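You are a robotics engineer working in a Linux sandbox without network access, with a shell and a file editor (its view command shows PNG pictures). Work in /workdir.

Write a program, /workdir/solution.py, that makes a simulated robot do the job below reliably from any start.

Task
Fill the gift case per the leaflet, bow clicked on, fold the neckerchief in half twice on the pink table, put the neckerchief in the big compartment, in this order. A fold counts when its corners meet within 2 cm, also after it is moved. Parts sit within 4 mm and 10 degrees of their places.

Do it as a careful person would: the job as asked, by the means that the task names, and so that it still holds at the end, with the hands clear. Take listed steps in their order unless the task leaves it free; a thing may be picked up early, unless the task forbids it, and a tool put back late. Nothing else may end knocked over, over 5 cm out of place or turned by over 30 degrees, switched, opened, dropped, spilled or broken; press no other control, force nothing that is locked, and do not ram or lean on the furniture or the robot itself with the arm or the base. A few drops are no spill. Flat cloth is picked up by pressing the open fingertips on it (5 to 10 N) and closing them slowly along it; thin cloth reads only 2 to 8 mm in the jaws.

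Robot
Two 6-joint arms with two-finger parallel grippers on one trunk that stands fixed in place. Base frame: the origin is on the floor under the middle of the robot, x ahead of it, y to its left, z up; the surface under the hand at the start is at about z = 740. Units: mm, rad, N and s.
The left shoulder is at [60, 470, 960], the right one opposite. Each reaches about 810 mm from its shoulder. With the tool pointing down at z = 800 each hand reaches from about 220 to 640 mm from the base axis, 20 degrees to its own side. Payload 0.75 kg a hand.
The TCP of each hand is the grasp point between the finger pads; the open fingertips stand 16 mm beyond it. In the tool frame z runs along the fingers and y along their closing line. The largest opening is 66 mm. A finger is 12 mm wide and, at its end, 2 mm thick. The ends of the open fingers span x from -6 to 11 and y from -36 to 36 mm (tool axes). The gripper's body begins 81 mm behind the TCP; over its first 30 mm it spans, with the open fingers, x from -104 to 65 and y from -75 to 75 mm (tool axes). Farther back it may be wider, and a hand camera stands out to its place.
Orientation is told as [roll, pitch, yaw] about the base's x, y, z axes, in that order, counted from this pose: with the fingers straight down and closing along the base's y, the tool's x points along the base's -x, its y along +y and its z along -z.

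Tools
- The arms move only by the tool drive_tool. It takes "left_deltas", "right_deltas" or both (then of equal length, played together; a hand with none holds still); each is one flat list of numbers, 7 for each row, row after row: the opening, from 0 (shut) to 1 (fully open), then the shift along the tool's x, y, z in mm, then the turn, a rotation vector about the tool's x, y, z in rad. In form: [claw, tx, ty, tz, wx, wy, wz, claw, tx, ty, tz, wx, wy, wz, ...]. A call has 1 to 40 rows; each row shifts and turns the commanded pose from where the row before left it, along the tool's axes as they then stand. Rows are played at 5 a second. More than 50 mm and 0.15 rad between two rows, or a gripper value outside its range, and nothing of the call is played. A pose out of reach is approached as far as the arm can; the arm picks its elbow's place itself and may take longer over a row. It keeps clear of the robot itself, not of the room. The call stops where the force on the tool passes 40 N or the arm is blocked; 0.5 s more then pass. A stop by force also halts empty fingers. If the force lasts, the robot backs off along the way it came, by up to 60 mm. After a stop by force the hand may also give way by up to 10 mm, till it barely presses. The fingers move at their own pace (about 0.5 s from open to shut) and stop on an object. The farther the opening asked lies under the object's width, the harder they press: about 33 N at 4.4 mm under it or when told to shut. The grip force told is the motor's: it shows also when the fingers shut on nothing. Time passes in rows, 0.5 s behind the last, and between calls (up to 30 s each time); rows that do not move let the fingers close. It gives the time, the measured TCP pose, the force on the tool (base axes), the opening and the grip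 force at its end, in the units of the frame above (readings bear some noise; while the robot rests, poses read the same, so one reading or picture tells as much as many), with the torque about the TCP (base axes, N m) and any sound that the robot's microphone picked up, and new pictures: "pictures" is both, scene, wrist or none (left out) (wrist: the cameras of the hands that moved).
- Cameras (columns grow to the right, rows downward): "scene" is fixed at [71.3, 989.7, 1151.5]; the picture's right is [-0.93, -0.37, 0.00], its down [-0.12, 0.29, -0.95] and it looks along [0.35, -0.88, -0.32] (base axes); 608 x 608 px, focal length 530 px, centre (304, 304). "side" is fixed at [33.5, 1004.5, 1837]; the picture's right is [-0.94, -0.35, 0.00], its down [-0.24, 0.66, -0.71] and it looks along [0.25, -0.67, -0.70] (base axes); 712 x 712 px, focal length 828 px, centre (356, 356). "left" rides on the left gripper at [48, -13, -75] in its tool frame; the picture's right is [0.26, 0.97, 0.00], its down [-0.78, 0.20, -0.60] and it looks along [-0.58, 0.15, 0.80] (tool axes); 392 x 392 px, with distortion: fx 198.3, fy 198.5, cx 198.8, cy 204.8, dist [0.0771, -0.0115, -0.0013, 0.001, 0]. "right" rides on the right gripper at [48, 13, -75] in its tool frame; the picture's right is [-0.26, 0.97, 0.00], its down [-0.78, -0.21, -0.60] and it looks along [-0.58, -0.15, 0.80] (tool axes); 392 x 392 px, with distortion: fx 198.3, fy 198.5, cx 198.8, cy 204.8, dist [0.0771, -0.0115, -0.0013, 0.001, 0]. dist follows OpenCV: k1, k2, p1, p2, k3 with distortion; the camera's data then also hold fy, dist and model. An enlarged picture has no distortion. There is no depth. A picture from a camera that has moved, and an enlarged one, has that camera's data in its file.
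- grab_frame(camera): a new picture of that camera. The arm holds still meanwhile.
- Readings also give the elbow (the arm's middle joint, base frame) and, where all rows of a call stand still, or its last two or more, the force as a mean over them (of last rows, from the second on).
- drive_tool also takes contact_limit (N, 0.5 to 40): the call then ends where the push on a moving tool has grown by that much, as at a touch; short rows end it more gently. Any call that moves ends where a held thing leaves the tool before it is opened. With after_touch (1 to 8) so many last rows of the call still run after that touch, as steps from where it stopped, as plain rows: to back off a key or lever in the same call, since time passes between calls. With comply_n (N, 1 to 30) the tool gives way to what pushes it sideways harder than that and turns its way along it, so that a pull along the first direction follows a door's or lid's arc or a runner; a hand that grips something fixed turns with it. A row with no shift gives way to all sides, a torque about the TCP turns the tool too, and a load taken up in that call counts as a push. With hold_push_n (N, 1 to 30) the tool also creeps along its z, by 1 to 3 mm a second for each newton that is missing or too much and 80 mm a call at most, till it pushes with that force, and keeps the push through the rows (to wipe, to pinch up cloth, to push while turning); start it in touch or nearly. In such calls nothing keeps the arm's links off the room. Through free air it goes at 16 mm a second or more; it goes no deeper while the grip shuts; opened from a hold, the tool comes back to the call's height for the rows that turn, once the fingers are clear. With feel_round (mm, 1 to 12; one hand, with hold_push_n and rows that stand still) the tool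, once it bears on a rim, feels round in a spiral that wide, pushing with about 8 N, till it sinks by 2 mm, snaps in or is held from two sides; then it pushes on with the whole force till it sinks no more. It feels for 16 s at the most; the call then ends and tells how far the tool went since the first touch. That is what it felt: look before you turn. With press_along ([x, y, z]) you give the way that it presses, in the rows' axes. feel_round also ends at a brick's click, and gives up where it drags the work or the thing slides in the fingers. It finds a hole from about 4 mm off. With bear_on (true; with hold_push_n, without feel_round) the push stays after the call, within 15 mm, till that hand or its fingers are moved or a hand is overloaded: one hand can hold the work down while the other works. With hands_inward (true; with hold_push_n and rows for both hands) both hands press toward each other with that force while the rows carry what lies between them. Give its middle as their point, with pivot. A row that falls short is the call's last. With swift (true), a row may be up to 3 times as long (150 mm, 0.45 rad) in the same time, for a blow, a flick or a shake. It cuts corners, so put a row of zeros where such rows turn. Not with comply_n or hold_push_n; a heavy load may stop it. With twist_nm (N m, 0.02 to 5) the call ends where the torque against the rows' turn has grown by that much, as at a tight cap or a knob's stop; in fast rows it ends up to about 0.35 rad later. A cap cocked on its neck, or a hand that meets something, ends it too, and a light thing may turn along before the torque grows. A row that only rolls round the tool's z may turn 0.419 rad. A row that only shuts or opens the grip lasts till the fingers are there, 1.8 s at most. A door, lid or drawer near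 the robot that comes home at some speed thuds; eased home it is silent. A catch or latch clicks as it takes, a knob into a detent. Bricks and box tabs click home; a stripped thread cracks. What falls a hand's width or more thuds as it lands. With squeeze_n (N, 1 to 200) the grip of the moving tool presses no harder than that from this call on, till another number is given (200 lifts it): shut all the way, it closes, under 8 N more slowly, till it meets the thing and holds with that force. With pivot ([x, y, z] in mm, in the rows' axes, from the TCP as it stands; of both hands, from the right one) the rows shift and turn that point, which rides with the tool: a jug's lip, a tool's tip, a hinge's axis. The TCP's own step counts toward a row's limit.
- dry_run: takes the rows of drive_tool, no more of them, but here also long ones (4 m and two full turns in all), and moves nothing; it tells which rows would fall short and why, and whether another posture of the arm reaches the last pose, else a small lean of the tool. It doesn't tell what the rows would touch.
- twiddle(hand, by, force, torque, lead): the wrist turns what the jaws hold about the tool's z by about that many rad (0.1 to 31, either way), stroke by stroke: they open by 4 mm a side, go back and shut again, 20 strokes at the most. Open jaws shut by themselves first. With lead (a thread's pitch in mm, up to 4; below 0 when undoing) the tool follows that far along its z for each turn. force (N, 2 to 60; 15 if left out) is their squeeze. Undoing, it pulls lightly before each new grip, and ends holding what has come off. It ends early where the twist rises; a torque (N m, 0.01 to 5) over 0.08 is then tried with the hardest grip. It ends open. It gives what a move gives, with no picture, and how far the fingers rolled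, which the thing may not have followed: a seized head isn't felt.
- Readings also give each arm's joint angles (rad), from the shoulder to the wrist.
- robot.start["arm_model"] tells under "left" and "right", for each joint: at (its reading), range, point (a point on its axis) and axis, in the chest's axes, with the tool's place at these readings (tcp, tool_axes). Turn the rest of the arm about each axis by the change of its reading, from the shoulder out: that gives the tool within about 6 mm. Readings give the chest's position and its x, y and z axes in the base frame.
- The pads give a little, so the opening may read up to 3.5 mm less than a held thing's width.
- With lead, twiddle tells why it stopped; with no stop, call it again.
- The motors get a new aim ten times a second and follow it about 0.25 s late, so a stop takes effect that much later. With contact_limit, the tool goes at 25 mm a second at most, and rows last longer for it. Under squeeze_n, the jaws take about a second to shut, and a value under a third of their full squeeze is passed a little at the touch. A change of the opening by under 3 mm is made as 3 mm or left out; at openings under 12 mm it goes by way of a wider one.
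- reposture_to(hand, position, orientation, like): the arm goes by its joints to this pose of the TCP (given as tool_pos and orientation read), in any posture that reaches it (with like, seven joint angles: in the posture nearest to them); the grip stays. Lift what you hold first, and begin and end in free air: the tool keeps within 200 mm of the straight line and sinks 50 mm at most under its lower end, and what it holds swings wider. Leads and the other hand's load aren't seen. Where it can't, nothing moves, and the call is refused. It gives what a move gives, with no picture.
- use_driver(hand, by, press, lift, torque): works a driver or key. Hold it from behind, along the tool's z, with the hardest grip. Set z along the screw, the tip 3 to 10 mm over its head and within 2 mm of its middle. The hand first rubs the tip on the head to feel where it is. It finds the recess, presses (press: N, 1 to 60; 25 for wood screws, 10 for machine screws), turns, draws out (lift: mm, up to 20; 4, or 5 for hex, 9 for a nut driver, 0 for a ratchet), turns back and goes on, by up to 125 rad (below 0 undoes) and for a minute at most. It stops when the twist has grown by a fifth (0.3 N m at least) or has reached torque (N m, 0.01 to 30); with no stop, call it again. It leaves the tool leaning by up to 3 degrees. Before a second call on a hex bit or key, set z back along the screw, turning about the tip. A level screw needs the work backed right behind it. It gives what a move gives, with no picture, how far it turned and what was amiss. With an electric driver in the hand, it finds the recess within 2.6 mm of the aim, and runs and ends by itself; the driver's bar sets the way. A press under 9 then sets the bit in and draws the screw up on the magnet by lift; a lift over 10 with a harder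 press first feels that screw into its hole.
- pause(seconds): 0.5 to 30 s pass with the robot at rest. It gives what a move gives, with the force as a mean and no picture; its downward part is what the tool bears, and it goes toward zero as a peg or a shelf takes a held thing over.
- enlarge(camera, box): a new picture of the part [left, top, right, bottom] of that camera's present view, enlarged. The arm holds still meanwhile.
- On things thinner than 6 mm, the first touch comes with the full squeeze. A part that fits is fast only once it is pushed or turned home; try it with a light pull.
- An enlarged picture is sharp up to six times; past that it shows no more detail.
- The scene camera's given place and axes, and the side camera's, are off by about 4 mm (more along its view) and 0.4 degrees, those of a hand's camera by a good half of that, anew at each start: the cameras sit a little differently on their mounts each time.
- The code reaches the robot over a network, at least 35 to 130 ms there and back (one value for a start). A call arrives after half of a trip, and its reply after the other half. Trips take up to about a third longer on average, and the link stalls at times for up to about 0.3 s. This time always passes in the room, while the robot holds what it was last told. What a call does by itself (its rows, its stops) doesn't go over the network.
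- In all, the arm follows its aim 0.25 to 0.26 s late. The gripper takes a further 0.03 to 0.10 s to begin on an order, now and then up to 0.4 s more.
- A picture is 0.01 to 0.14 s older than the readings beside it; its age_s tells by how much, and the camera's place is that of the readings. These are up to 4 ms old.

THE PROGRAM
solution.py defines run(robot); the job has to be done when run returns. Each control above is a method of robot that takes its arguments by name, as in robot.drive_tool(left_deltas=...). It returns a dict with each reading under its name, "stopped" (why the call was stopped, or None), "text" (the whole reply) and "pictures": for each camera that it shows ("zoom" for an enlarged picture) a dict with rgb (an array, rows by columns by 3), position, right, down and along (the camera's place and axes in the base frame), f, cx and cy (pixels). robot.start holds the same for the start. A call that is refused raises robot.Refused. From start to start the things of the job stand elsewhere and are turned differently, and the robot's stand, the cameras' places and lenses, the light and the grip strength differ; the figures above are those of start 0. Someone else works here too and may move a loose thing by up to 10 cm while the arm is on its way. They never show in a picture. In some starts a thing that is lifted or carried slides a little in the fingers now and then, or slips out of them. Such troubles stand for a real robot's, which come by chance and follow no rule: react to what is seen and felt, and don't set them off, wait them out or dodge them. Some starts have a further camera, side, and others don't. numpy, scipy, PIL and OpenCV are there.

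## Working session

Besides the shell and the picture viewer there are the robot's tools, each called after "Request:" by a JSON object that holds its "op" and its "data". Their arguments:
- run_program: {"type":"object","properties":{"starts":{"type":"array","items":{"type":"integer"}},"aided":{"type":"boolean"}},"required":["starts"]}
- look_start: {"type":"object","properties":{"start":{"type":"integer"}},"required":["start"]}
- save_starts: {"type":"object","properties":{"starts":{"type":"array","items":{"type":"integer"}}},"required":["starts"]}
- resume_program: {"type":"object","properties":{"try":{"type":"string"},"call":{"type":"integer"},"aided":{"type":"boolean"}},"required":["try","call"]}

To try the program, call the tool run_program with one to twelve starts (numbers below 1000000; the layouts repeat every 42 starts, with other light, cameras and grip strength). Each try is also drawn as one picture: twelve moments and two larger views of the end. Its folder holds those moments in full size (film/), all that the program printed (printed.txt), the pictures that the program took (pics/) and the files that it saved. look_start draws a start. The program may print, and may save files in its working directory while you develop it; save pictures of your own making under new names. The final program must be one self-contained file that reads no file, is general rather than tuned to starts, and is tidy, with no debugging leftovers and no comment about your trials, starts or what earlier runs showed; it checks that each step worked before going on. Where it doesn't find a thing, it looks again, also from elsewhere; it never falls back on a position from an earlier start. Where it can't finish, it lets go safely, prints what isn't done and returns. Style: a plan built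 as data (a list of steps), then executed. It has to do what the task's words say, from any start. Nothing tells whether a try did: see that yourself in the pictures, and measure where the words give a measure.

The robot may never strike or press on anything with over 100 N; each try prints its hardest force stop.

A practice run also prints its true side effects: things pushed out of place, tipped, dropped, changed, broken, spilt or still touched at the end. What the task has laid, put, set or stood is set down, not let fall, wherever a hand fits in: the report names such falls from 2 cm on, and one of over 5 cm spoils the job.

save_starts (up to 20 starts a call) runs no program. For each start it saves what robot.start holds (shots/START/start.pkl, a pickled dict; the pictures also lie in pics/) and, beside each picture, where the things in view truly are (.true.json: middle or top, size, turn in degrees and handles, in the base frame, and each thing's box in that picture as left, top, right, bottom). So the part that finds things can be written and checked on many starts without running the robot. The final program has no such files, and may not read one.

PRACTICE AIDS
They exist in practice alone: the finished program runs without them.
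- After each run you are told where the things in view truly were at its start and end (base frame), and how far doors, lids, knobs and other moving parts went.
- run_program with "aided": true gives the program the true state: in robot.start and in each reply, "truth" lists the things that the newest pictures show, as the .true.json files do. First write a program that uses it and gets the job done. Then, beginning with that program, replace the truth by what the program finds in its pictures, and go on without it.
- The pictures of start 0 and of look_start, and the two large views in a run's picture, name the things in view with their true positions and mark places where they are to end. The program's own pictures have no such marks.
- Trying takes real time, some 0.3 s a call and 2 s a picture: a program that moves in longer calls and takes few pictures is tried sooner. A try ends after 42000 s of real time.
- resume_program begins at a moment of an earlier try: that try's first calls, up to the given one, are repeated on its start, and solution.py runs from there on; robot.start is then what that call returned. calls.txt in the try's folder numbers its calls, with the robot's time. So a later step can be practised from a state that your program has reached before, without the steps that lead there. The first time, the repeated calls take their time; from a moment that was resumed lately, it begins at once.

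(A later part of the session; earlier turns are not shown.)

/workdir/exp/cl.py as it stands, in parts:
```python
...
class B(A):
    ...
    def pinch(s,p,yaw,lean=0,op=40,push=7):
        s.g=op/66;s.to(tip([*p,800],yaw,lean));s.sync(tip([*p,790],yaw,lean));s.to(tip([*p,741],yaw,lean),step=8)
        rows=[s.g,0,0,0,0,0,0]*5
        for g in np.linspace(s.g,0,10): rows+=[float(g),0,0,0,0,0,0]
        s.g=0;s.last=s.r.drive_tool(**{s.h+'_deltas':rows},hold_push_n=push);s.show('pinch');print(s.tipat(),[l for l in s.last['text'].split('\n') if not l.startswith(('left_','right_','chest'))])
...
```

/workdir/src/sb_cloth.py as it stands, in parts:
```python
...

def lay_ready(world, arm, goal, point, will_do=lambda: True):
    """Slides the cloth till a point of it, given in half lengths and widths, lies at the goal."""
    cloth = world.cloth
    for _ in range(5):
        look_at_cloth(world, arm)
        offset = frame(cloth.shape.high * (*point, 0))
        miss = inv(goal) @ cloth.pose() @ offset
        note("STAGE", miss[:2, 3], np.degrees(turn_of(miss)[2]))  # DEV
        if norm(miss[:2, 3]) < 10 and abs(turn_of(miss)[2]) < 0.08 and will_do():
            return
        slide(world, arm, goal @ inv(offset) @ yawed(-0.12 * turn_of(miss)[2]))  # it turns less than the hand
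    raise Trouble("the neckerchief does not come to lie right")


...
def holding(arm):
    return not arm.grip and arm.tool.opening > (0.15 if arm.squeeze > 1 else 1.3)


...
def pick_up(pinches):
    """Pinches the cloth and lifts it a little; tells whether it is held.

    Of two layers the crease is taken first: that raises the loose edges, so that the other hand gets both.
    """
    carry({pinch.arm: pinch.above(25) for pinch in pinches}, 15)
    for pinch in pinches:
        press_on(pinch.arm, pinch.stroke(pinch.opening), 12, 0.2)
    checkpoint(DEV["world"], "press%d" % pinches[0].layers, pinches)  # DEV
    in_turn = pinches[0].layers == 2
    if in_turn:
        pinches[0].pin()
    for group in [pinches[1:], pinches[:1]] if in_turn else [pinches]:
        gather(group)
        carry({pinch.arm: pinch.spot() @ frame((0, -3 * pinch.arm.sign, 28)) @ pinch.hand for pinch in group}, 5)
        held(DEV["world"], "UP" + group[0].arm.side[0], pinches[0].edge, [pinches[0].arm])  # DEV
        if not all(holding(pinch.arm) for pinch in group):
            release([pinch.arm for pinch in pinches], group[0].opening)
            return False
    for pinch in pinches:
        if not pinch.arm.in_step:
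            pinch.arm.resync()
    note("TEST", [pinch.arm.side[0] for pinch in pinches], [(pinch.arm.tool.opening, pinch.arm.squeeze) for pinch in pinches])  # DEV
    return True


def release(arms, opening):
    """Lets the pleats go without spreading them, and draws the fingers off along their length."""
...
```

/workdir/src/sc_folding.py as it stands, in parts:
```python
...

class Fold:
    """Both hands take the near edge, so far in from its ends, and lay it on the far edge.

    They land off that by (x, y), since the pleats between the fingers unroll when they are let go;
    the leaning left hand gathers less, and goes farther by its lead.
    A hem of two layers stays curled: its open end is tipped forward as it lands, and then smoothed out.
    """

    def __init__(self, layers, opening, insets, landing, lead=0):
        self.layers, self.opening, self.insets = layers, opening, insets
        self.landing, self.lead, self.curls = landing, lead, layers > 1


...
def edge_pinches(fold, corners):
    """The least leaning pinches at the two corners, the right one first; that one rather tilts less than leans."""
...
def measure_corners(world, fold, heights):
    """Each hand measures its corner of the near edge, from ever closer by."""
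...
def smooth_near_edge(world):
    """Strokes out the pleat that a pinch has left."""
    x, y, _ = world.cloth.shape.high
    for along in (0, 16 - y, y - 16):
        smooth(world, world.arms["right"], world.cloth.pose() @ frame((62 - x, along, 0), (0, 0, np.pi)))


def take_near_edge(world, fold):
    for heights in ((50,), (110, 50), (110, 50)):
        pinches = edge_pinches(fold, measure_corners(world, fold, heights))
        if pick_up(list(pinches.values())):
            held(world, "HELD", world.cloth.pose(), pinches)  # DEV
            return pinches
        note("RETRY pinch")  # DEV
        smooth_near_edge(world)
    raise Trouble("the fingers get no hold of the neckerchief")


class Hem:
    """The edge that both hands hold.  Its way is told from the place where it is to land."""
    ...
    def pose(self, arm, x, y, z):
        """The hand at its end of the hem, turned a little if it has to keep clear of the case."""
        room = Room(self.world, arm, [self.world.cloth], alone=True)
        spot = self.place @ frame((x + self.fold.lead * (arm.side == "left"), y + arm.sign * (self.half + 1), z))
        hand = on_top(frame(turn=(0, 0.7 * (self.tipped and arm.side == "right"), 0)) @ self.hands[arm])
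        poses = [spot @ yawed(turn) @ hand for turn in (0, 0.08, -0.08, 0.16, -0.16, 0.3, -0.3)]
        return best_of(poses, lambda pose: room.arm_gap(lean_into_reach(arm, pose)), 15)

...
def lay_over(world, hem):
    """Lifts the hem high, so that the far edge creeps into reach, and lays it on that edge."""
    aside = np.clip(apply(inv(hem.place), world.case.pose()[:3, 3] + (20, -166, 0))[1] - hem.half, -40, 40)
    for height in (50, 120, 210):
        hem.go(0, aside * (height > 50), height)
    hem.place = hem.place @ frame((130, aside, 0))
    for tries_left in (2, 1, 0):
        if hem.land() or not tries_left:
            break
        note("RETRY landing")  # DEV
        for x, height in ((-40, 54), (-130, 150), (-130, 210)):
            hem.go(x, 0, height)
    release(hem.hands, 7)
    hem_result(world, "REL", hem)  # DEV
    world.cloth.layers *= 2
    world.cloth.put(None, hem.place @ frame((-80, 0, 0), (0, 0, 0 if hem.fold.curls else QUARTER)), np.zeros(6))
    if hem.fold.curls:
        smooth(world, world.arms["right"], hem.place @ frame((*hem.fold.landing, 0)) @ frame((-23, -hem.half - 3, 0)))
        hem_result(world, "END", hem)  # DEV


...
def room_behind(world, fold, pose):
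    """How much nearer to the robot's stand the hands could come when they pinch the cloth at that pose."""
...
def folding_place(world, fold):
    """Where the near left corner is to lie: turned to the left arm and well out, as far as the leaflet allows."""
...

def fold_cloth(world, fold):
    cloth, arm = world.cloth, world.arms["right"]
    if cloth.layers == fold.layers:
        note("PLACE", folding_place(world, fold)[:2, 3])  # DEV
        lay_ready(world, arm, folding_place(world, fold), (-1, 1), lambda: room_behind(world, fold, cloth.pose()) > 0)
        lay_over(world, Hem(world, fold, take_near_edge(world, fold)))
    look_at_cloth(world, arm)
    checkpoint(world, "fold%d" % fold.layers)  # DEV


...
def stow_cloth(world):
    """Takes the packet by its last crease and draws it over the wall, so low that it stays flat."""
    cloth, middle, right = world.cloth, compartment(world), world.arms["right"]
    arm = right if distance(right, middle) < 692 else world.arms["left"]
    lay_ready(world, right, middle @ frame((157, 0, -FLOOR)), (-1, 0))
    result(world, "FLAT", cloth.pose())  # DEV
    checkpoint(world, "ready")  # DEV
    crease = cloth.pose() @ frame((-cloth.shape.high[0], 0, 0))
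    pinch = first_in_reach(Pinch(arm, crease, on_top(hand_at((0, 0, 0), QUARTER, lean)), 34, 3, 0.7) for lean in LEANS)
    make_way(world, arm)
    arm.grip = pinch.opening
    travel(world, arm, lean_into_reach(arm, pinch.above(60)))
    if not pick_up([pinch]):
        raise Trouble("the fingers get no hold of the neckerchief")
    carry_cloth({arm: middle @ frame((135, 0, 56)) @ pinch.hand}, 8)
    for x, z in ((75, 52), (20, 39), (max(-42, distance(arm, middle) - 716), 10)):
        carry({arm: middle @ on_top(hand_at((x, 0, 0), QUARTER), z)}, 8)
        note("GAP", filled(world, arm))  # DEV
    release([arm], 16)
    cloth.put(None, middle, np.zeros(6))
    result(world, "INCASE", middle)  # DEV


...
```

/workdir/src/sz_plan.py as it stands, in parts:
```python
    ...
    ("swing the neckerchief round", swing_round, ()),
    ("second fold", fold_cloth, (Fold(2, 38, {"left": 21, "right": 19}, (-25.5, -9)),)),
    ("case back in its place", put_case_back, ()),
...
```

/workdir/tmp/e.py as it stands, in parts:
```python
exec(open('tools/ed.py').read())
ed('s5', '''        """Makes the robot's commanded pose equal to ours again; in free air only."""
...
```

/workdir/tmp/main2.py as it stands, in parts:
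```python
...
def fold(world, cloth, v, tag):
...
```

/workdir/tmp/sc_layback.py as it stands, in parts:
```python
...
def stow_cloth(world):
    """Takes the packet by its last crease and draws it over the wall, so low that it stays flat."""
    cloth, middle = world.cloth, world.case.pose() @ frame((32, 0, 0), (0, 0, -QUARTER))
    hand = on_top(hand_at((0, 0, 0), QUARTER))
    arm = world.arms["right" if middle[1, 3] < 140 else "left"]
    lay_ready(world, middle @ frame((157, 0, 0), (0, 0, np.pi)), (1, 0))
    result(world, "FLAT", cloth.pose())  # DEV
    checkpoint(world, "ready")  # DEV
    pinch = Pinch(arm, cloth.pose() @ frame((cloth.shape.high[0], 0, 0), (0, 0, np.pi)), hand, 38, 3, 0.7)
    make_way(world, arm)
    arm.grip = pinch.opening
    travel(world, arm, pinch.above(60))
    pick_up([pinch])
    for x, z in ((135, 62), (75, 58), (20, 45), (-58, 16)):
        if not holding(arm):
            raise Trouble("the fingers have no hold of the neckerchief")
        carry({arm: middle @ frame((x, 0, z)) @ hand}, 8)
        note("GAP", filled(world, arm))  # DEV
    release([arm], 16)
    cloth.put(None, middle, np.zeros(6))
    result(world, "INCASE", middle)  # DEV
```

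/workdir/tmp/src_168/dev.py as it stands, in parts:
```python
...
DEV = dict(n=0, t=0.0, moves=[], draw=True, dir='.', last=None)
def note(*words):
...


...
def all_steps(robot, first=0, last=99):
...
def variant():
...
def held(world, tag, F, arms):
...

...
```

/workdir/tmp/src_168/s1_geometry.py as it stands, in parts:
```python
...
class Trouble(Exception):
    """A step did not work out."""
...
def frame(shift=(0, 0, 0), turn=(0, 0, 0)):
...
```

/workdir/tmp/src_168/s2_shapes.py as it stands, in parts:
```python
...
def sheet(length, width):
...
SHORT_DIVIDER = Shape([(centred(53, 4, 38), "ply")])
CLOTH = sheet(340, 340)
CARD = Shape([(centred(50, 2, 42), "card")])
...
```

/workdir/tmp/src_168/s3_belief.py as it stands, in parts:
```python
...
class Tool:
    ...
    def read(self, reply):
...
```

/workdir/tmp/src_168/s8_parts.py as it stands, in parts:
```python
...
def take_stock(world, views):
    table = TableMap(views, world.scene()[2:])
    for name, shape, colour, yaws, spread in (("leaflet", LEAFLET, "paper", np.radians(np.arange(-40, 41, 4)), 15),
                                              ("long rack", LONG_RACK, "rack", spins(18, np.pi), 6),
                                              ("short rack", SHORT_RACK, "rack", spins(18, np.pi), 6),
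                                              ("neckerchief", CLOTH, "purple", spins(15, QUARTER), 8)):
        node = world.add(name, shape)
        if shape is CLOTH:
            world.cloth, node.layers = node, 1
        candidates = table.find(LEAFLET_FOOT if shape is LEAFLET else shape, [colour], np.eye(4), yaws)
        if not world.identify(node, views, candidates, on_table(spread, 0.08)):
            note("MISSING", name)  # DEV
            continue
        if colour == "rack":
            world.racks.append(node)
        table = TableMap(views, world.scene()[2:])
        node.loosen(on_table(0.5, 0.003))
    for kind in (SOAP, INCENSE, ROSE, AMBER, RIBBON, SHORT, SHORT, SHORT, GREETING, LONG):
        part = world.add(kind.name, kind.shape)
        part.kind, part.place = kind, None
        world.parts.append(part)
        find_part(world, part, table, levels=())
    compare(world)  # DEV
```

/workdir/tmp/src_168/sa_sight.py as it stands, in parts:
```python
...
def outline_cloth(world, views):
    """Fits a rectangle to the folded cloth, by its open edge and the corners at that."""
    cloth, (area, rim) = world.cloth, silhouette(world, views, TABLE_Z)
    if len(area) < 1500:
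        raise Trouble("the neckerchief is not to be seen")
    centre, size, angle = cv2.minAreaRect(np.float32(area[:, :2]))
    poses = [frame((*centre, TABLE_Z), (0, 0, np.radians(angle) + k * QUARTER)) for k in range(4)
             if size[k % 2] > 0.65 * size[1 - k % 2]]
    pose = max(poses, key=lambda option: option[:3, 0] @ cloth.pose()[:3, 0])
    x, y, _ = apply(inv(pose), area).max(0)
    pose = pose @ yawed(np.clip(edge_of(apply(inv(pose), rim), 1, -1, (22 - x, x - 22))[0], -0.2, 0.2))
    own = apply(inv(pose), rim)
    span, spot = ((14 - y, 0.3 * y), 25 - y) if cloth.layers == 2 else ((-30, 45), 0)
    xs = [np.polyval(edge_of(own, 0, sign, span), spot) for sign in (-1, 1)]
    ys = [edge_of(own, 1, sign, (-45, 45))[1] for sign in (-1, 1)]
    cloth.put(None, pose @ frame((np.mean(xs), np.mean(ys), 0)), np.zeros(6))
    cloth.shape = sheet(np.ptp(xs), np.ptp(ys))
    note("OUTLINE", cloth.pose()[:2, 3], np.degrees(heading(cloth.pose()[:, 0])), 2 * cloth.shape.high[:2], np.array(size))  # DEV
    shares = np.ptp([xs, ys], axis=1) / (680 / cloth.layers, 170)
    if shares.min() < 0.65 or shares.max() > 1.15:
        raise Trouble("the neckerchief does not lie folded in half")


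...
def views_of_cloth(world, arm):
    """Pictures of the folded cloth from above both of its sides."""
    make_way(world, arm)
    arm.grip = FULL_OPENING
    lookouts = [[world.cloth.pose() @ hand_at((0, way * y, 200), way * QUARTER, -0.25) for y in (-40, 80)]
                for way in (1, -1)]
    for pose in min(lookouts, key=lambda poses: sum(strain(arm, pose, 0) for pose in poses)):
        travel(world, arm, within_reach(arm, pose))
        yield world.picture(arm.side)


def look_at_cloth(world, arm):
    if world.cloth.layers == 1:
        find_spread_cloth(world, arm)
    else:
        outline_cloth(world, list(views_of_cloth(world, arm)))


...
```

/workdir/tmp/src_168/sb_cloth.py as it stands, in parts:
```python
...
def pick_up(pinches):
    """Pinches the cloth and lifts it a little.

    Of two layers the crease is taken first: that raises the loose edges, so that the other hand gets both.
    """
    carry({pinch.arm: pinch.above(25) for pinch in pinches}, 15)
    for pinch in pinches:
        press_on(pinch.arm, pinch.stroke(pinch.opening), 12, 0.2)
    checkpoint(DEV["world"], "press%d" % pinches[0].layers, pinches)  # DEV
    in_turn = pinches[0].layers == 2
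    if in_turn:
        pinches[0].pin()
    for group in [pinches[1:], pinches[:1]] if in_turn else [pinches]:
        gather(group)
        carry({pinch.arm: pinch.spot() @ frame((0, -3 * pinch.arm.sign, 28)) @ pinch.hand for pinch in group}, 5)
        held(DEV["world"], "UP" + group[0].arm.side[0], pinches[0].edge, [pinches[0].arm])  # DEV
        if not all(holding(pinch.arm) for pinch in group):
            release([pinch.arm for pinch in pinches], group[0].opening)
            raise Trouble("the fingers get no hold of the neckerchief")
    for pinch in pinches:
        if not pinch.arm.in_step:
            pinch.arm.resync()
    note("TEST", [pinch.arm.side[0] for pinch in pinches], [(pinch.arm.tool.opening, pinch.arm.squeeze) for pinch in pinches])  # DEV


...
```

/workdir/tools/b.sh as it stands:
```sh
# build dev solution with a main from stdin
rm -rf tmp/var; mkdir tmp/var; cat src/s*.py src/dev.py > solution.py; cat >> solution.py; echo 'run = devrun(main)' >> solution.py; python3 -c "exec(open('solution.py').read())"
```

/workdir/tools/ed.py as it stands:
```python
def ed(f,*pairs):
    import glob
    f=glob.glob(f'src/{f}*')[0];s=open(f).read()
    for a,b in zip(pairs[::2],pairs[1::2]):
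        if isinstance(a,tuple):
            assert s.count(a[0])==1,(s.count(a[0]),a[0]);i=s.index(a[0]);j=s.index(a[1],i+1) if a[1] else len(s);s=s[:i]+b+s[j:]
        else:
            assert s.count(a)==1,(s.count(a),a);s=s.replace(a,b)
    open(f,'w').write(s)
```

```bash
cd /workdir && cp -r src tmp/src_175 && python3 - <<'E'
exec(open('tools/ed.py').read())
ed('sb', '''    """Pinches the cloth and lifts it a little; tells whether it is held.
''','''    """Pinches the cloth and lifts it a little.
''', '''            release([pinch.arm for pinch in pinches], group[0].opening)
            return False
''','''            release([pinch.arm for pinch in pinches], group[0].opening)
            raise Trouble("the fingers get no hold of the neckerchief")
''','''(pinch.arm.tool.opening, pinch.arm.squeeze) for pinch in pinches])  # DEV
    return True
''','''(pinch.arm.tool.opening, pinch.arm.squeeze) for pinch in pinches])  # DEV
''','''        if not all(holding(pinch.arm) for pinch in group):
''','''        if DEV.get("miss", {}).pop(pinches[0].layers, 0): release([pinch.arm for pinch in pinches], group[0].opening); raise Trouble("forced miss")  # DEV
        if not all(holding(pinch.arm) for pinch in group):
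''')
ed('sc', '''    for heights in ((50,), (110, 50), (110, 50)):
        pinches = edge_pinches(fold, measure_corners(world, fold, heights))
        if pick_up(list(pinches.values())):
            held(world, "HELD", world.cloth.pose(), pinches)  # DEV
            return pinches
        note("RETRY pinch")  # DEV
        smooth_near_edge(world)
    raise Trouble("the fingers get no hold of the neckerchief")
''','''    """Lays the cloth ready, smoothed if an earlier pinch has come to nothing, and picks it up with both hands."""
    cloth = world.cloth
    lay_for_fold(world, fold)
    if cloth.pleated:
        smooth_near_edge(world)
        lay_for_fold(world, fold)
    pinches = edge_pinches(fold, measure_corners(world, fold, (110, 50) if cloth.pleated else (50,)))
    cloth.pleated = True
    pick_up(list(pinches.values()))
    held(world, "HELD", world.cloth.pose(), pinches)  # DEV
    return pinches
''','''    world.cloth.layers *= 2
''','''    world.cloth.layers, world.cloth.pleated = 2 * hem.fold.layers, False
''','''def fold_cloth(world, fold):
    cloth, arm = world.cloth, world.arms["right"]
    if cloth.layers == fold.layers:
        note("PLACE", folding_place(world, fold)[:2, 3])  # DEV
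        lay_ready(world, arm, folding_place(world, fold), (-1, 1), lambda: room_behind(world, fold, cloth.pose()) > 0)
        lay_over(world, Hem(world, fold, take_near_edge(world, fold)))
    look_at_cloth(world, arm)
''','''def lay_for_fold(world, fold):
    note("PLACE", folding_place(world, fold)[:2, 3])  # DEV
    lay_ready(world, folding_place(world, fold), (-1, 1), lambda: room_behind(world, fold, world.cloth.pose()) > 0)


def fold_cloth(world, fold):
    if world.cloth.layers == fold.layers:
        lay_over(world, Hem(world, fold, take_near_edge(world, fold)))
    look_at_cloth(world, world.arms["right"])
''','''    lay_ready(world, right, middle @''','''    lay_ready(world, middle @''','''    if not pick_up([pinch]):
        raise Trouble("the fingers get no hold of the neckerchief")
''','''    pick_up([pinch])
''')
ed('sb','''def lay_ready(world, arm, goal, point, will_do=lambda: True):
    """Slides the cloth till a point of it, given in half lengths and widths, lies at the goal."""
    cloth = world.cloth
''','''def lay_ready(world, goal, point, will_do=lambda: True):
    """Slides the cloth till a point of it, given in half lengths and widths, lies at the goal."""
    cloth, arm = world.cloth, world.arms["right"]
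''')
ed('s8','world.cloth, node.layers = node, 1','world.cloth, node.layers, node.pleated = node, 1, False')
ed('sa','''    if world.cloth.layers == 1:
        find_spread''','''    if world.cloth.layers == 1 and not world.cloth.pleated:
        find_spread''','''    """Fits a rectangle to the folded cloth, by''','''    """Fits a rectangle to the folded or pleated cloth, by''','''    shares = np.ptp([xs, ys], axis=1) / (680 / cloth.layers, 170)
    if shares.min() < 0.65 or shares.max() > 1.15:
        raise Trouble("the neckerchief does not lie folded in half")
''','''    excess = np.ptp([xs, ys], axis=1) - CLOTH_SIZES[cloth.layers]
    if excess.min() < -70 or excess.max() > 35:
        raise Trouble("the neckerchief does not lie flat and square")
''','''"""Pictures of the folded cloth from''','''"""Pictures of the cloth from''')
ed('s2','CLOTH = sheet(340, 340)','CLOTH_SIZES = {1: (340, 340), 2: (340, 170), 4: (170, 170)}  # by its layers\nCLOTH = sheet(*CLOTH_SIZES[1])')
ed('sz','(-25.5, -9)','(-23.5, -7)')
E
grep -h OUTLINE runs/1[4-7]*/out.txt | python3 -c "
import sys,re,numpy as np
v=[]
for l in sys.stdin:
    m=re.findall(r'\[([^\]]*)\]',l); v.append(list(map(float,m[1].split())))
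v=np.array(v); a=v[v[:,0]>230]; b=v[v[:,0]<=230]
for s in (a,b): print(len(s), np.percentile(s,[0,1,5,50,95,99,100],axis=0).round().T.tolist())
"; grep -n "def all_steps" -A32 src/dev.py
```

```text
230 [[298.0, 307.0, 324.0, 331.0, 334.0, 336.0, 337.0], [120.0, 125.0, 145.0, 152.0, 161.0, 164.0, 167.0]]
282 [[138.0, 141.0, 144.0, 149.0, 152.0, 154.0, 154.0], [120.0, 121.0, 143.0, 155.0, 161.0, 162.0, 163.0]]
101:def all_steps(robot, first=0, last=99):
102-    world = DEV['world'] = World(robot)
103-    for name, f, a in PLAN[:2] + PLAN[max(first, 2):last]:
104-        note('STEP', name)
105-        checkpoint(world, 'step%d' % [id(s[2]) if s[2] else s[0] for s in PLAN].index(id(a) if a else name))
106-        if not carry_out(world, name, f, a):
107-            return note('FAILED', name)
108-
109-
110-def variant():
111-    for k in range(99):
112-        try:
113-            os.mkdir('/workdir/tmp/var/%d' % k)
114-            note('VARIANT', k)
115-            return k
116-        except FileExistsError:
117-            pass
118-
119-
120-def true(world):
121-    """true corners in the belief's frame (tied by the case)"""
122-    for cam in world.fixed_cameras[::-1] + ['right', 'left']:
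123-        tr = world.robot.grab_frame(camera=cam).get('truth') if world.robot.start.get('truth') else None
124-        t = [t for t in tr or [] if t['name'] == 'neckerchief']
125-        if t:
126-            c = DEV['corners'] = np.array(t[0]['own_corners'], float); DEV['top'] = int(t[0]['top_z'] - 740), t[0].get('lies_open')
127-            if world.cloth.layers == 1 and c[:, 2].max() < 742 and norm(c[0] - c[3]) > 300:
128-                DEV['M'] = world.cloth.pose() @ inv(frame((*c.mean(0)[:2], 740), (0, 0, heading(c[2] - c[1] + c[3] - c[0]))))
129-            return apply(DEV.get('M', np.eye(4)), c)
130-
131-
132-def ints(a):
133-    return str(np.round(a).astype(int).tolist()).replace(' ', '')
```

```bash
cd /workdir && sed -i 's/excess.min() < -70/excess.min() < -65/' src/sa_sight.py && rm -rf tmp/var/* && cat > tmp/miss.py <<'E'
def main(robot):
    k = variant()
    DEV.update(draw=False, checkpoints=True, shots=False, miss={2 if k == 3 else 1: 1})
    globals()['TRIES'] = 4
    all_steps(robot, 13, 16)
E
sh tools/b.sh < tmp/miss.py
```

```text
(no output)
```

Request:
{"op": "run_program", "data": {"starts": [156,192,186,190], "aided": true}}

```text
start 156: the program ran to its end; ended at 533 s after 326 calls; force stops 0; side effects: none; picture: runs/176_start156/film.png
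truly, at the start (base frame, mm): long divider middle [463.0, 245.0, 746.0], turned 1.0 degrees; short divider middle [285.0, 333.0, 765.0], turned -90.0 degrees; short divider middle [285.0, 297.0, 765.0], turned -90.0 degrees; short divider middle [285.0, 261.0, 765.0], turned -90.0 degrees; greeting card middle [285.0, 369.0, 767.0], turned 0.0 degrees; soap box middle [351.0, 388.0, 779.0], turned 21.0 degrees; rose water bottle middle [481.0, 294.0, 785.0], turned 11.0 degrees; amber oil bottle middle [444.0, 470.0, 785.0], turned 1.0 degrees; incense box middle [598.0, 331.0, 779.0], turned 117.0 degrees; red bow middle [584.0, 429.0, 752.0], turned -32.0 degrees; neckerchief middle [434.0, -299.0, 740.0], its own corners [[213.0, -204.0, 740.0], [339.0, -520.0, 740.0], [655.0, -394.0, 740.0], [529.0, -78.0, 740.0]], 100% lying open; pink table top [580.0, -70.0, 740.0], turned -90.0 degrees; big compartment top [447.0, 45.0, 746.0], turned -90.0 degrees; gift case middle [415.0, 45.0, 765.0], turned -90.0 degrees
truly, at the end (base frame, mm): long divider middle [463.0, 245.0, 746.0], turned 1.0 degrees; short divider middle [285.0, 333.0, 765.0], turned -90.0 degrees; short divider middle [285.0, 297.0, 765.0], turned -90.0 degrees; short divider middle [285.0, 261.0, 765.0], turned -90.0 degrees; greeting card middle [285.0, 369.0, 767.0], turned 0.0 degrees; soap box middle [351.0, 388.0, 779.0], turned 21.0 degrees; rose water bottle middle [481.0, 294.0, 785.0], turned 11.0 degrees; amber oil bottle middle [444.0, 470.0, 785.0], turned 1.0 degrees; incense box middle [598.0, 331.0, 779.0], turned 117.0 degrees; red bow middle [584.0, 429.0, 752.0], turned -32.0 degrees; neckerchief middle [340.0, -159.0, 745.0], its own corners [[383.0, -236.0, 741.0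], [396.0, -232.0, 744.0], [388.0, -226.0, 744.0], [396.0, -220.0, 740.0]], 22% lying open; pink table top [580.0, -70.0, 740.0], turned -90.0 degrees; big compartment top [427.0, 65.0, 746.0], turned -90.0 degrees; gift case middle [395.0, 65.0, 765.0], turned -90.0 degrees; gift case leaflet middle [765.0, 31.0, 873.0], turned -109.0 degrees

start 192: the program ran to its end; ended at 448 s after 274 calls; force stops 0; side effects: none; picture: runs/176_start192/film.png
truly, at the start (base frame, mm): long divider middle [415.0, 202.0, 765.0], turned 0.0 degrees; short divider middle [285.0, 333.0, 765.0], turned -90.0 degrees; short divider middle [285.0, 297.0, 765.0], turned -90.0 degrees; short divider middle [285.0, 261.0, 765.0], turned -90.0 degrees; greeting card middle [285.0, 369.0, 767.0], turned 0.0 degrees; soap box middle [395.0, 351.0, 779.0], turned 15.0 degrees; rose water bottle middle [413.0, 474.0, 785.0], turned -83.0 degrees; amber oil bottle middle [534.0, 253.0, 785.0], turned -98.0 degrees; incense box middle [346.0, 426.0, 779.0], turned 64.0 degrees; red bow middle [621.0, 177.0, 752.0], turned -45.0 degrees; neckerchief middle [447.0, -300.0, 740.0], its own corners [[230.0, -196.0, 740.0], [343.0, -517.0, 740.0], [664.0, -404.0, 740.0], [551.0, -83.0, 740.0]], 100% lying open; pink table top [580.0, -70.0, 740.0], turned -90.0 degrees; big compartment top [447.0, 45.0, 746.0], turned -90.0 degrees; gift case middle [415.0, 45.0, 765.0], turned -90.0 degrees
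truly, at the end (base frame, mm): long divider middle [415.0, 202.0, 765.0], turned 0.0 degrees; short divider middle [285.0, 333.0, 765.0], turned -90.0 degrees; short divider middle [285.0, 297.0, 765.0], turned -90.0 degrees; short divider middle [285.0, 261.0, 765.0], turned -90.0 degrees; greeting card middle [285.0, 369.0, 767.0], turned 0.0 degrees; soap box middle [395.0, 351.0, 779.0], turned 15.0 degrees; rose water bottle middle [413.0, 474.0, 785.0], turned -83.0 degrees; amber oil bottle middle [534.0, 253.0, 785.0], turned -98.0 degrees; incense box middle [346.0, 426.0, 779.0], turned 64.0 degrees; red bow middle [621.0, 177.0, 752.0], turned -45.0 degrees; neckerchief middle [349.0, -185.0, 748.0], its own corners [[417.0, -236.0, 740.0], [422.0, -233.0, 749.0], [413.0, -235.0, 744.0], [421.0, -227.0, 740.0]], 21% lying open; pink table top [580.0, -70.0, 740.0], turned -90.0 degrees; big compartment top [428.0, 63.0, 746.0], turned -90.0 degrees; gift case middle [396.0, 63.0, 765.0], turned -90.0 degrees; gift case leaflet middle [772.0, -15.0, 873.0], turned -89.0 degrees

start 186: the program ran to its end; ended at 516 s after 302 calls; force stops 0; side effects: none; picture: runs/176_start186/film.png
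truly, at the start (base frame, mm): long divider middle [415.0, 202.0, 765.0], turned 0.0 degrees; short divider middle [285.0, 333.0, 765.0], turned -90.0 degrees; short divider middle [285.0, 297.0, 765.0], turned -90.0 degrees; short divider middle [285.0, 261.0, 765.0], turned -90.0 degrees; greeting card middle [285.0, 369.0, 767.0], turned 0.0 degrees; soap box middle [613.0, 341.0, 779.0], turned -69.0 degrees; rose water bottle middle [410.0, 388.0, 785.0], turned 171.0 degrees; amber oil bottle middle [331.0, 481.0, 785.0], turned -145.0 degrees; incense box middle [415.0, 261.0, 779.0], turned -44.0 degrees; red bow middle [520.0, 366.0, 752.0], turned 172.0 degrees; neckerchief middle [404.0, -292.0, 740.0], its own corners [[263.0, -97.0, 740.0], [209.0, -433.0, 740.0], [545.0, -487.0, 740.0], [599.0, -151.0, 740.0]], 100% lying open; pink table top [580.0, -70.0, 740.0], turned -90.0 degrees; big compartment top [447.0, 45.0, 746.0], turned -90.0 degrees; gift case middle [415.0, 45.0, 765.0], turned -90.0 degrees; gift case leaflet middle [720.0, 29.0, 873.0], turned -92.0 degrees
truly, at the end (base frame, mm): long divider middle [415.0, 202.0, 765.0], turned 0.0 degrees; short divider middle [285.0, 333.0, 765.0], turned -90.0 degrees; short divider middle [285.0, 297.0, 765.0], turned -90.0 degrees; short divider middle [285.0, 261.0, 765.0], turned -90.0 degrees; greeting card middle [285.0, 369.0, 767.0], turned 0.0 degrees; soap box middle [613.0, 341.0, 779.0], turned -69.0 degrees; rose water bottle middle [410.0, 388.0, 785.0], turned 171.0 degrees; amber oil bottle middle [331.0, 481.0, 785.0], turned -145.0 degrees; incense box middle [415.0, 261.0, 779.0], turned -44.0 degrees; red bow middle [520.0, 366.0, 752.0], turned 172.0 degrees; neckerchief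 middle [357.0, -172.0, 748.0], its own corners [[409.0, -239.0, 740.0], [421.0, -218.0, 748.0], [418.0, -231.0, 742.0], [420.0, -236.0, 740.0]], 20% lying open; pink table top [580.0, -70.0, 740.0], turned -90.0 degrees; big compartment top [428.0, 63.0, 746.0], turned -90.0 degrees; gift case middle [397.0, 63.0, 765.0], turned -90.0 degrees; gift case leaflet middle [720.0, 29.0, 873.0], turned -92.0 degrees

start 190: the program ran to its end; ended at 488 s after 291 calls; force stops 0; side effects: none; picture: runs/176_start190/film.png
truly, at the start (base frame, mm): long divider middle [415.0, 202.0, 765.0], turned 0.0 degrees; short divider middle [285.0, 333.0, 765.0], turned -90.0 degrees; short divider middle [285.0, 297.0, 765.0], turned -90.0 degrees; short divider middle [285.0, 261.0, 765.0], turned -90.0 degrees; greeting card middle [285.0, 369.0, 767.0], turned 0.0 degrees; soap box middle [602.0, 103.0, 779.0], turned 173.0 degrees; rose water bottle middle [471.0, 330.0, 785.0], turned -171.0 degrees; amber oil bottle middle [723.0, 257.0, 785.0], turned 48.0 degrees; incense box middle [383.0, 275.0, 779.0], turned -15.0 degrees; red bow middle [586.0, 363.0, 752.0], turned -71.0 degrees; neckerchief middle [386.0, -344.0, 740.0], its own corners [[219.0, -171.0, 740.0], [213.0, -511.0, 740.0], [553.0, -517.0, 740.0], [559.0, -177.0, 740.0]], 100% lying open; pink table top [580.0, -70.0, 740.0], turned -90.0 degrees; big compartment top [447.0, 45.0, 746.0], turned -90.0 degrees; gift case middle [415.0, 45.0, 765.0], turned -90.0 degrees
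truly, at the end (base frame, mm): long divider middle [415.0, 202.0, 765.0], turned 0.0 degrees; short divider middle [285.0, 333.0, 765.0], turned -90.0 degrees; short divider middle [285.0, 297.0, 765.0], turned -90.0 degrees; short divider middle [285.0, 261.0, 765.0], turned -90.0 degrees; greeting card middle [285.0, 369.0, 767.0], turned 0.0 degrees; soap box middle [602.0, 103.0, 779.0], turned 173.0 degrees; rose water bottle middle [471.0, 330.0, 785.0], turned -171.0 degrees; amber oil bottle middle [723.0, 257.0, 785.0], turned 48.0 degrees; incense box middle [383.0, 275.0, 779.0], turned -15.0 degrees; red bow middle [586.0, 363.0, 752.0], turned -71.0 degrees; neckerchief middle [325.0, -132.0, 745.0], its own corners [[372.0, -203.0, 742.0], [382.0, -197.0, 744.0], [367.0, -201.0, 744.0], [369.0, -204.0, 740.0]], 20% lying open; pink table top [580.0, -70.0, 740.0], turned -90.0 degrees; big compartment top [427.0, 65.0, 746.0], turned -90.0 degrees; gift case middle [395.0, 65.0, 765.0], turned -90.0 degrees
```

```bash
cd /workdir; for d in runs/176_*; do echo "== $d"; grep -E 'VARIANT|STAGE|OUTLINE|TROUBLE|CORNER|HELD|REL1|END4|RETRY' $d/out.txt | cut -d' ' -f2- | cut -c1-100 | tr '\n' ';' | sed 's/  */ /g'; echo; done
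```

```text
== runs/176_start156
VARIANT 2;STAGE [-50.1 -56.9] 19.73;STAGE [-33.7 -30.9] 9.79;STAGE [-20.5 -18.3] 5.76;STAGE [-14.6 -12.9] 4.21;STAGE [-4.5 -3.5] 1.24;CORNER right [[-3,1,0]];CORNER left [[-1,1,0]];TROUBLE forced miss;OUTLINE [ 417. -317.2] 0.46 [325.8 329.3] [328.8 336.3];STAGE [-8.3 -1.7] -1.26;OUTLINE [ 429.5 -314.4] 2.41 [323.8 329.6] [326.9 338.2];STAGE [-0.3 -4.7] 0.69;OUTLINE [ 428.8 -314.7] 3.33 [328.6 329.6] [331.8 337.8];STAGE [-11.2 -7.1] -0.11;OUTLINE [ 439.9 -307.5] 3.28 [328. 329.7] [332.1 337.2];STAGE [ 0.8 -0.4] -0.16;CORNER right [[-5,4,6]];CORNER right [[-5,4,6]];CORNER left [[-6,-5,3]];CORNER left [[-6,-5,3]];HELD1 [[-3,-11,13]] [[-8,16,7]];REL1 gap 25 xy 22 [[14,-17,13],[10,4,2]] [-4,-2] 20 0.46;OUTLINE [ 369.4 -274.9] 93.81 [329.3 148.7] [160. 343.6];OUTLINE [ 402.4 -283.1] 3.16 [327.5 154.3] [345.7 159.5];STAGE [-28.3 -62.4] 1.45;OUTLINE [ 428.2 -228.1] 0.36 [325.5 155.8] [344.4 159.6];STAGE [4. 0.5] -1.35;CORNER right [[1,-5,0],[-2,3,0]];CORNER left [];HELD2 [[-4,-16,15],[-2,-10,0]] [];END4 gap 21 xy 21 [[-9,-19,1],[3,-12,4],[-6,-8,4]] [-8,10] 40 0.22;OUTLINE [ 332.5 -160. ] -10.29 [143.4 160. ] [164.6 148.6];
== runs/176_start186
VARIANT 1;STAGE [ 1.8 50.2] -10.88;STAGE [-3.4 0.8] 1.13;CORNER right [[-3,-1,0]];CORNER left [[-1,-1,0]];TROUBLE forced miss;OUTLINE [ 417.5 -314.5] 1.84 [323.3 330. ] [329.4 337.2];STAGE [-10.5 -5.3] 0.12;OUTLINE [ 427.8 -310.1] 1.76 [321.9 330.4] [327.1 336.8];STAGE [ 0.8 -0.8] 0.05;OUTLINE [ 409.3 -319.7] -6.82 [328.2 320.1] [333.7 331.9];STAGE [-4.9 8.4] -12.55;OUTLINE [ 452.4 -294.3] 11.14 [323.6 328.1] [329.5 335.5];STAGE [-10.6 -14.5] 5.41;OUTLINE [ 447.9 -296.8] 7.64 [320.8 328. ] [327.5 336.7];STAGE [-4.5 -6. ] 1.92;CORNER right [[0,-3,7]];CORNER right [[0,-3,7]];CORNER left [[-6,-7,10]];CORNER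 left [[-3,-7,10]];HELD1 [[-1,-21,4]] [[0,15,11]];REL1 gap 29 xy 23 [[5,-23,18],[-4,-1,1]] [3,-3] 19 0.46;OUTLINE [ 379.6 -271.9] 100.18 [322.3 144.5] [151.3 348.7];OUTLINE [ 413. -285.] 4.81 [320.7 150.2] [349.8 158.1];STAGE [-31.4 -71.7] -0.92;OUTLINE [ 440.7 -213. ] 5.80 [318.4 150. ] [348.4 158.6];STAGE [ 3.2 -5.7] 0.07;CORNER right [[-4,0,2],[-3,-5,0]];CORNER left [];HELD2 [[-2,-11,0],[-2,-21,5]] [];END4 gap 25 xy 24 [[-10,-4,0],[-1,18,8],[-3,5,2]] [0,-11] 40 0.20;OUTLINE [ 348.6 -169.9] 9.54 [141.6 144.7] [159.2 142.7];
== runs/176_start190
VARIANT 3;STAGE [-62.9 -10.8] -14.23;STAGE [-4.2 -3.8] 0.62;CORNER right [[0,-1,0]];CORNER left [[3,-1,0]];HELD1 [[0,-12,7]] [[-4,16,-4]];REL1 gap 16 xy 11 [[-2,-11,12],[5,7,0]] [-1,-4] 12 0.48;OUTLINE [ 402.5 -258.5] 101.13 [330.9 148.7] [153.8 345.6];OUTLINE [ 436.7 -274.3] 0.58 [332. 147.7] [346.1 153.7];STAGE [-27.6 -49.9] -12.02;OUTLINE [ 464.2 -186.6] 10.60 [332.2 149.3] [345.1 155.3];STAGE [2. 3.4] -2.00;CORNER right [[6,-4,0],[-1,-1,0]];CORNER left [];TROUBLE forced miss;OUTLINE [ 449. -168.9] 20.42 [323.3 149.5] [333.1 154.8];STAGE [-15.9 -4.4] 7.81;OUTLINE [ 460.7 -183.6] 12.29 [323.8 148.4] [334.8 154.6];STAGE [1.1 1.7] -0.31;OUTLINE [ 354.2 -207.9] 13.96 [317.2 140.1] [329.1 153.8];STAGE [-106.8 -7.6] 1.36;OUTLINE [ 454.6 -182.7] 12.00 [315.9 140.9] [330.6 153.9];STAGE [-0.3 0.9] -0.60;CORNER right [[1,6,5],[3,5,0]];CORNER right [[1,6,5],[3,5,0]];CORNER left [];CORNER left [];HELD2 [[0,-9,3],[0,-12,0]] [];END4 gap 16 xy 16 [[3,1,2],[12,9,4],[-2,3,4]] [-13,-7] 36 0.20;OUTLINE [ 327.2 -123.3] -11.04 [132.6 153.7] [159. 150.7];
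== runs/176_start192
VARIANT 0;STAGE [-63.1 -36.4] 7.01;STAGE [4.6 1.3] -1.17;CORNER right [[-1,0,0]];CORNER left [[-1,-2,0]];TROUBLE forced miss;OUTLINE [ 469.4 -283.6] 11.69 [320.1 332.1] [324.5 339.4];STAGE [-7.5 -1.8] -0.91;OUTLINE [ 466.3 -287.9] 10.36 [319.6 330.8] [323.1 338. ];STAGE [-7.4 -2.4] -2.24;CORNER right [[-1,-1,4]];CORNER right [[-1,-1,4]];CORNER left [[-4,-7,6]];CORNER left [[-3,-7,6]];HELD1 [[-2,-18,8]] [[-3,14,9]];REL1 gap 24 xy 23 [[14,-19,3],[3,-1,0]] [0,-2] 17 0.48;OUTLINE [ 395.8 -264.4] 102.81 [325.3 153.9] [158.1 347.9];OUTLINE [ 425.8 -279.6] 0.90 [321.6 157.4] [344.7 161. ];STAGE [-33.3 -47.3] -11.71;OUTLINE [ 463. -193.4] 14.71 [324.6 156.6] [348.9 160.8];STAGE [-1.8 -8.7] 2.11;CORNER right [[-4,0,0],[-3,1,0]];CORNER left [];HELD2 [[-4,-13,-1],[-2,-15,0]] [];END4 gap 12 xy 11 [[-4,-9,0],[1,-6,9],[-8,-8,4]] [-3,8] 55 0.21;OUTLINE [ 342.7 -183.9] 18.27 [144.7 153.5] [149.3 163.8];
```

```bash
cd /workdir && python3 - <<'E'
exec(open('tools/ed.py').read())
ed('sc','''    """Lays the cloth ready, smoothed if an earlier pinch has come to nothing, and picks it up with both hands."""
''','''    """Lays the cloth ready, smoothed if pinches keep coming to nothing, and picks it up with both hands."""
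''','''    if cloth.pleated:
''','''    if cloth.pleats > 1:
''','if cloth.pleated else','if cloth.pleats else','cloth.pleated = True','cloth.pleats += 1',
'world.cloth.layers, world.cloth.pleated = 2 * hem.fold.layers, False','world.cloth.layers, world.cloth.pleats = 2 * hem.fold.layers, 0',
'''        spot = self.place @ frame((x + self.fold.lead * (arm.side == "left"), y + arm.sign * (self.half + 1), z))
''','''        spot = self.place @ frame((x + self.fold.lead * (arm.side == "left"), y + arm.sign * (self.half + 1), z))
        if self.world.cloth.pleats > 1:
            spot = spot @ frame(OLD_PLEAT[arm.side])
''','''class Fold:
''','''OLD_PLEAT = {"left": (-9, 4, 0), "right": (-4, 4, 0)}  # a hem pinched anew unrolls farther, and is narrower


class Fold:
''')
ed('s8','node.pleated = node, 1, False','node.pleats = node, 1, 0')
ed('sa','not world.cloth.pleated','not world.cloth.pleats')
E
grep -n pleated src/*; cat > tmp/miss.py <<'E'
def main(robot):
    DEV.update(draw=False, checkpoints=True, shots=False, miss={1: 1})
    globals()['TRIES'] = 4
    all_steps(robot, 13, 14)
E
sh tools/b.sh < tmp/miss.py
```

```text
src/sa_sight.py:44:    """Fits a rectangle to the folded or pleated cloth, by its open edge and the corners at that."""
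```

Request:
{"op": "run_program", "data": {"starts": [156,192,186,185], "aided": true}}

```text
start 156: the program ran to its end; ended at 329 s after 204 calls; force stops 0; side effects: none; picture: runs/177_start156/film.png
truly, at the start (base frame, mm): long divider middle [463.0, 245.0, 746.0], turned 1.0 degrees; short divider middle [285.0, 333.0, 765.0], turned -90.0 degrees; short divider middle [285.0, 297.0, 765.0], turned -90.0 degrees; short divider middle [285.0, 261.0, 765.0], turned -90.0 degrees; greeting card middle [285.0, 369.0, 767.0], turned 0.0 degrees; soap box middle [351.0, 388.0, 779.0], turned 21.0 degrees; rose water bottle middle [481.0, 294.0, 785.0], turned 11.0 degrees; amber oil bottle middle [444.0, 470.0, 785.0], turned 1.0 degrees; incense box middle [598.0, 331.0, 779.0], turned 117.0 degrees; red bow middle [584.0, 429.0, 752.0], turned -32.0 degrees; neckerchief middle [434.0, -299.0, 740.0], its own corners [[213.0, -204.0, 740.0], [339.0, -520.0, 740.0], [655.0, -394.0, 740.0], [529.0, -78.0, 740.0]], 100% lying open; pink table top [580.0, -70.0, 740.0], turned -90.0 degrees; big compartment top [447.0, 45.0, 746.0], turned -90.0 degrees; gift case middle [415.0, 45.0, 765.0], turned -90.0 degrees
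truly, at the end (base frame, mm): long divider middle [463.0, 245.0, 746.0], turned 1.0 degrees; short divider middle [285.0, 333.0, 765.0], turned -90.0 degrees; short divider middle [285.0, 297.0, 765.0], turned -90.0 degrees; short divider middle [285.0, 261.0, 765.0], turned -90.0 degrees; greeting card middle [285.0, 369.0, 767.0], turned 0.0 degrees; soap box middle [351.0, 388.0, 779.0], turned 21.0 degrees; rose water bottle middle [481.0, 294.0, 785.0], turned 11.0 degrees; amber oil bottle middle [444.0, 470.0, 785.0], turned 1.0 degrees; incense box middle [598.0, 331.0, 779.0], turned 117.0 degrees; red bow middle [584.0, 429.0, 752.0], turned -32.0 degrees; neckerchief middle [318.0, -242.0, 742.0], its own corners [[333.0, -78.0, 756.0], [386.0, -393.0, 764.0], [395.0, -403.0, 740.0], [351.0, -67.0, 740.0]], 42% lying open; pink table top [580.0, -70.0, 740.0], turned -90.0 degrees; big compartment top [428.0, 65.0, 746.0], turned -90.0 degrees; gift case middle [396.0, 65.0, 765.0], turned -90.0 degrees

start 192: the program ran to its end; ended at 269 s after 168 calls; force stops 0; side effects: none; picture: runs/177_start192/film.png
truly, at the start (base frame, mm): long divider middle [415.0, 202.0, 765.0], turned 0.0 degrees; short divider middle [285.0, 333.0, 765.0], turned -90.0 degrees; short divider middle [285.0, 297.0, 765.0], turned -90.0 degrees; short divider middle [285.0, 261.0, 765.0], turned -90.0 degrees; greeting card middle [285.0, 369.0, 767.0], turned 0.0 degrees; soap box middle [395.0, 351.0, 779.0], turned 15.0 degrees; rose water bottle middle [413.0, 474.0, 785.0], turned -83.0 degrees; amber oil bottle middle [534.0, 253.0, 785.0], turned -98.0 degrees; incense box middle [346.0, 426.0, 779.0], turned 64.0 degrees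; red bow middle [621.0, 177.0, 752.0], turned -45.0 degrees; neckerchief middle [447.0, -300.0, 740.0], its own corners [[230.0, -196.0, 740.0], [343.0, -517.0, 740.0], [664.0, -404.0, 740.0], [551.0, -83.0, 740.0]], 100% lying open; pink table top [580.0, -70.0, 740.0], turned -90.0 degrees; big compartment top [447.0, 45.0, 746.0], turned -90.0 degrees; gift case middle [415.0, 45.0, 765.0], turned -90.0 degrees
truly, at the end (base frame, mm): long divider middle [415.0, 202.0, 765.0], turned 0.0 degrees; short divider middle [285.0, 333.0, 765.0], turned -90.0 degrees; short divider middle [285.0, 297.0, 765.0], turned -90.0 degrees; short divider middle [285.0, 261.0, 765.0], turned -90.0 degrees; greeting card middle [285.0, 369.0, 767.0], turned 0.0 degrees; soap box middle [395.0, 351.0, 779.0], turned 15.0 degrees; rose water bottle middle [413.0, 474.0, 785.0], turned -83.0 degrees; amber oil bottle middle [534.0, 253.0, 785.0], turned -98.0 degrees; incense box middle [346.0, 426.0, 779.0], turned 64.0 degrees; red bow middle [621.0, 177.0, 752.0], turned -45.0 degrees; neckerchief middle [323.0, -255.0, 742.0], its own corners [[356.0, -85.0, 756.0], [425.0, -400.0, 746.0], [386.0, -418.0, 740.0], [328.0, -83.0, 740.0]], 47% lying open; big compartment top [429.0, 65.0, 746.0], turned -90.0 degrees; gift case middle [397.0, 65.0, 765.0], turned -90.0 degrees

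start 186: the program ran to its end; ended at 267 s after 160 calls; force stops 0; side effects: none; picture: runs/177_start186/film.png
truly, at the start (base frame, mm): long divider middle [415.0, 202.0, 765.0], turned 0.0 degrees; short divider middle [285.0, 333.0, 765.0], turned -90.0 degrees; short divider middle [285.0, 297.0, 765.0], turned -90.0 degrees; short divider middle [285.0, 261.0, 765.0], turned -90.0 degrees; greeting card middle [285.0, 369.0, 767.0], turned 0.0 degrees; soap box middle [613.0, 341.0, 779.0], turned -69.0 degrees; rose water bottle middle [410.0, 388.0, 785.0], turned 171.0 degrees; amber oil bottle middle [331.0, 481.0, 785.0], turned -145.0 degrees; incense box middle [415.0, 261.0, 779.0], turned -44.0 degrees; red bow middle [520.0, 366.0, 752.0], turned 172.0 degrees; neckerchief middle [404.0, -292.0, 740.0], its own corners [[263.0, -97.0, 740.0], [209.0, -433.0, 740.0], [545.0, -487.0, 740.0], [599.0, -151.0, 740.0]], 100% lying open; pink table top [580.0, -70.0, 740.0], turned -90.0 degrees; big compartment top [447.0, 45.0, 746.0], turned -90.0 degrees; gift case middle [415.0, 45.0, 765.0], turned -90.0 degrees; gift case leaflet middle [720.0, 29.0, 873.0], turned -92.0 degrees
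truly, at the end (base frame, mm): long divider middle [415.0, 202.0, 765.0], turned 0.0 degrees; short divider middle [285.0, 333.0, 765.0], turned -90.0 degrees; short divider middle [285.0, 297.0, 765.0], turned -90.0 degrees; short divider middle [285.0, 261.0, 765.0], turned -90.0 degrees; greeting card middle [285.0, 369.0, 767.0], turned 0.0 degrees; soap box middle [613.0, 341.0, 779.0], turned -69.0 degrees; rose water bottle middle [410.0, 388.0, 785.0], turned 171.0 degrees; amber oil bottle middle [331.0, 481.0, 785.0], turned -145.0 degrees; incense box middle [415.0, 261.0, 779.0], turned -44.0 degrees; red bow middle [520.0, 366.0, 752.0], turned 172.0 degrees; neckerchief middle [314.0, -253.0, 743.0], its own corners [[363.0, -85.0, 743.0], [392.0, -408.0, 754.0], [365.0, -420.0, 740.0], [346.0, -81.0, 740.0]], 47% lying open; pink table top [580.0, -70.0, 740.0], turned -90.0 degrees; big compartment top [428.0, 64.0, 746.0], turned -90.0 degrees; gift case middle [396.0, 64.0, 765.0], turned -90.0 degrees; gift case leaflet middle [720.0, 29.0, 873.0], turned -92.0 degrees

start 185: the program ran to its end; ended at 265 s after 168 calls; force stops 0; side effects: none; picture: runs/177_start185/film.png
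truly, at the start (base frame, mm): long divider middle [415.0, 202.0, 765.0], turned 0.0 degrees; short divider middle [285.0, 333.0, 765.0], turned -90.0 degrees; short divider middle [285.0, 297.0, 765.0], turned -90.0 degrees; short divider middle [285.0, 261.0, 765.0], turned -90.0 degrees; greeting card middle [285.0, 369.0, 767.0], turned 0.0 degrees; soap box middle [437.0, 489.0, 779.0], turned 96.0 degrees; rose water bottle middle [450.0, 307.0, 785.0], turned -84.0 degrees; amber oil bottle middle [458.0, 409.0, 785.0], turned 64.0 degrees; incense box middle [650.0, 324.0, 779.0], turned 66.0 degrees; red bow middle [556.0, 283.0, 752.0], turned -3.0 degrees; neckerchief middle [465.0, -291.0, 740.0], its own corners [[280.0, -138.0, 740.0], [313.0, -476.0, 740.0], [651.0, -443.0, 740.0], [618.0, -106.0, 743.0]], 100% lying open; pink table top [580.0, -70.0, 740.0], turned -90.0 degrees; big compartment top [447.0, 45.0, 746.0], turned -90.0 degrees; gift case middle [415.0, 45.0, 765.0], turned -90.0 degrees; gift case leaflet middle [695.0, -72.0, 873.0], turned -89.0 degrees
truly, at the end (base frame, mm): long divider middle [415.0, 202.0, 765.0], turned 0.0 degrees; short divider middle [285.0, 333.0, 765.0], turned -90.0 degrees; short divider middle [285.0, 297.0, 765.0], turned -90.0 degrees; short divider middle [285.0, 261.0, 765.0], turned -90.0 degrees; greeting card middle [285.0, 369.0, 767.0], turned 0.0 degrees; soap box middle [437.0, 489.0, 779.0], turned 96.0 degrees; rose water bottle middle [450.0, 307.0, 785.0], turned -84.0 degrees; amber oil bottle middle [458.0, 409.0, 785.0], turned 64.0 degrees; incense box middle [650.0, 324.0, 779.0], turned 66.0 degrees; red bow middle [556.0, 283.0, 752.0], turned -3.0 degrees; neckerchief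 middle [301.0, -260.0, 742.0], its own corners [[320.0, -98.0, 743.0], [388.0, -414.0, 740.0], [363.0, -427.0, 740.0], [343.0, -89.0, 740.0]], 44% lying open; pink table top [580.0, -70.0, 740.0], turned -90.0 degrees; big compartment top [425.0, 65.0, 746.0], turned -90.0 degrees; gift case middle [394.0, 65.0, 765.0], turned -90.0 degrees; gift case leaflet middle [695.0, -72.0, 873.0], turned -89.0 degrees
```

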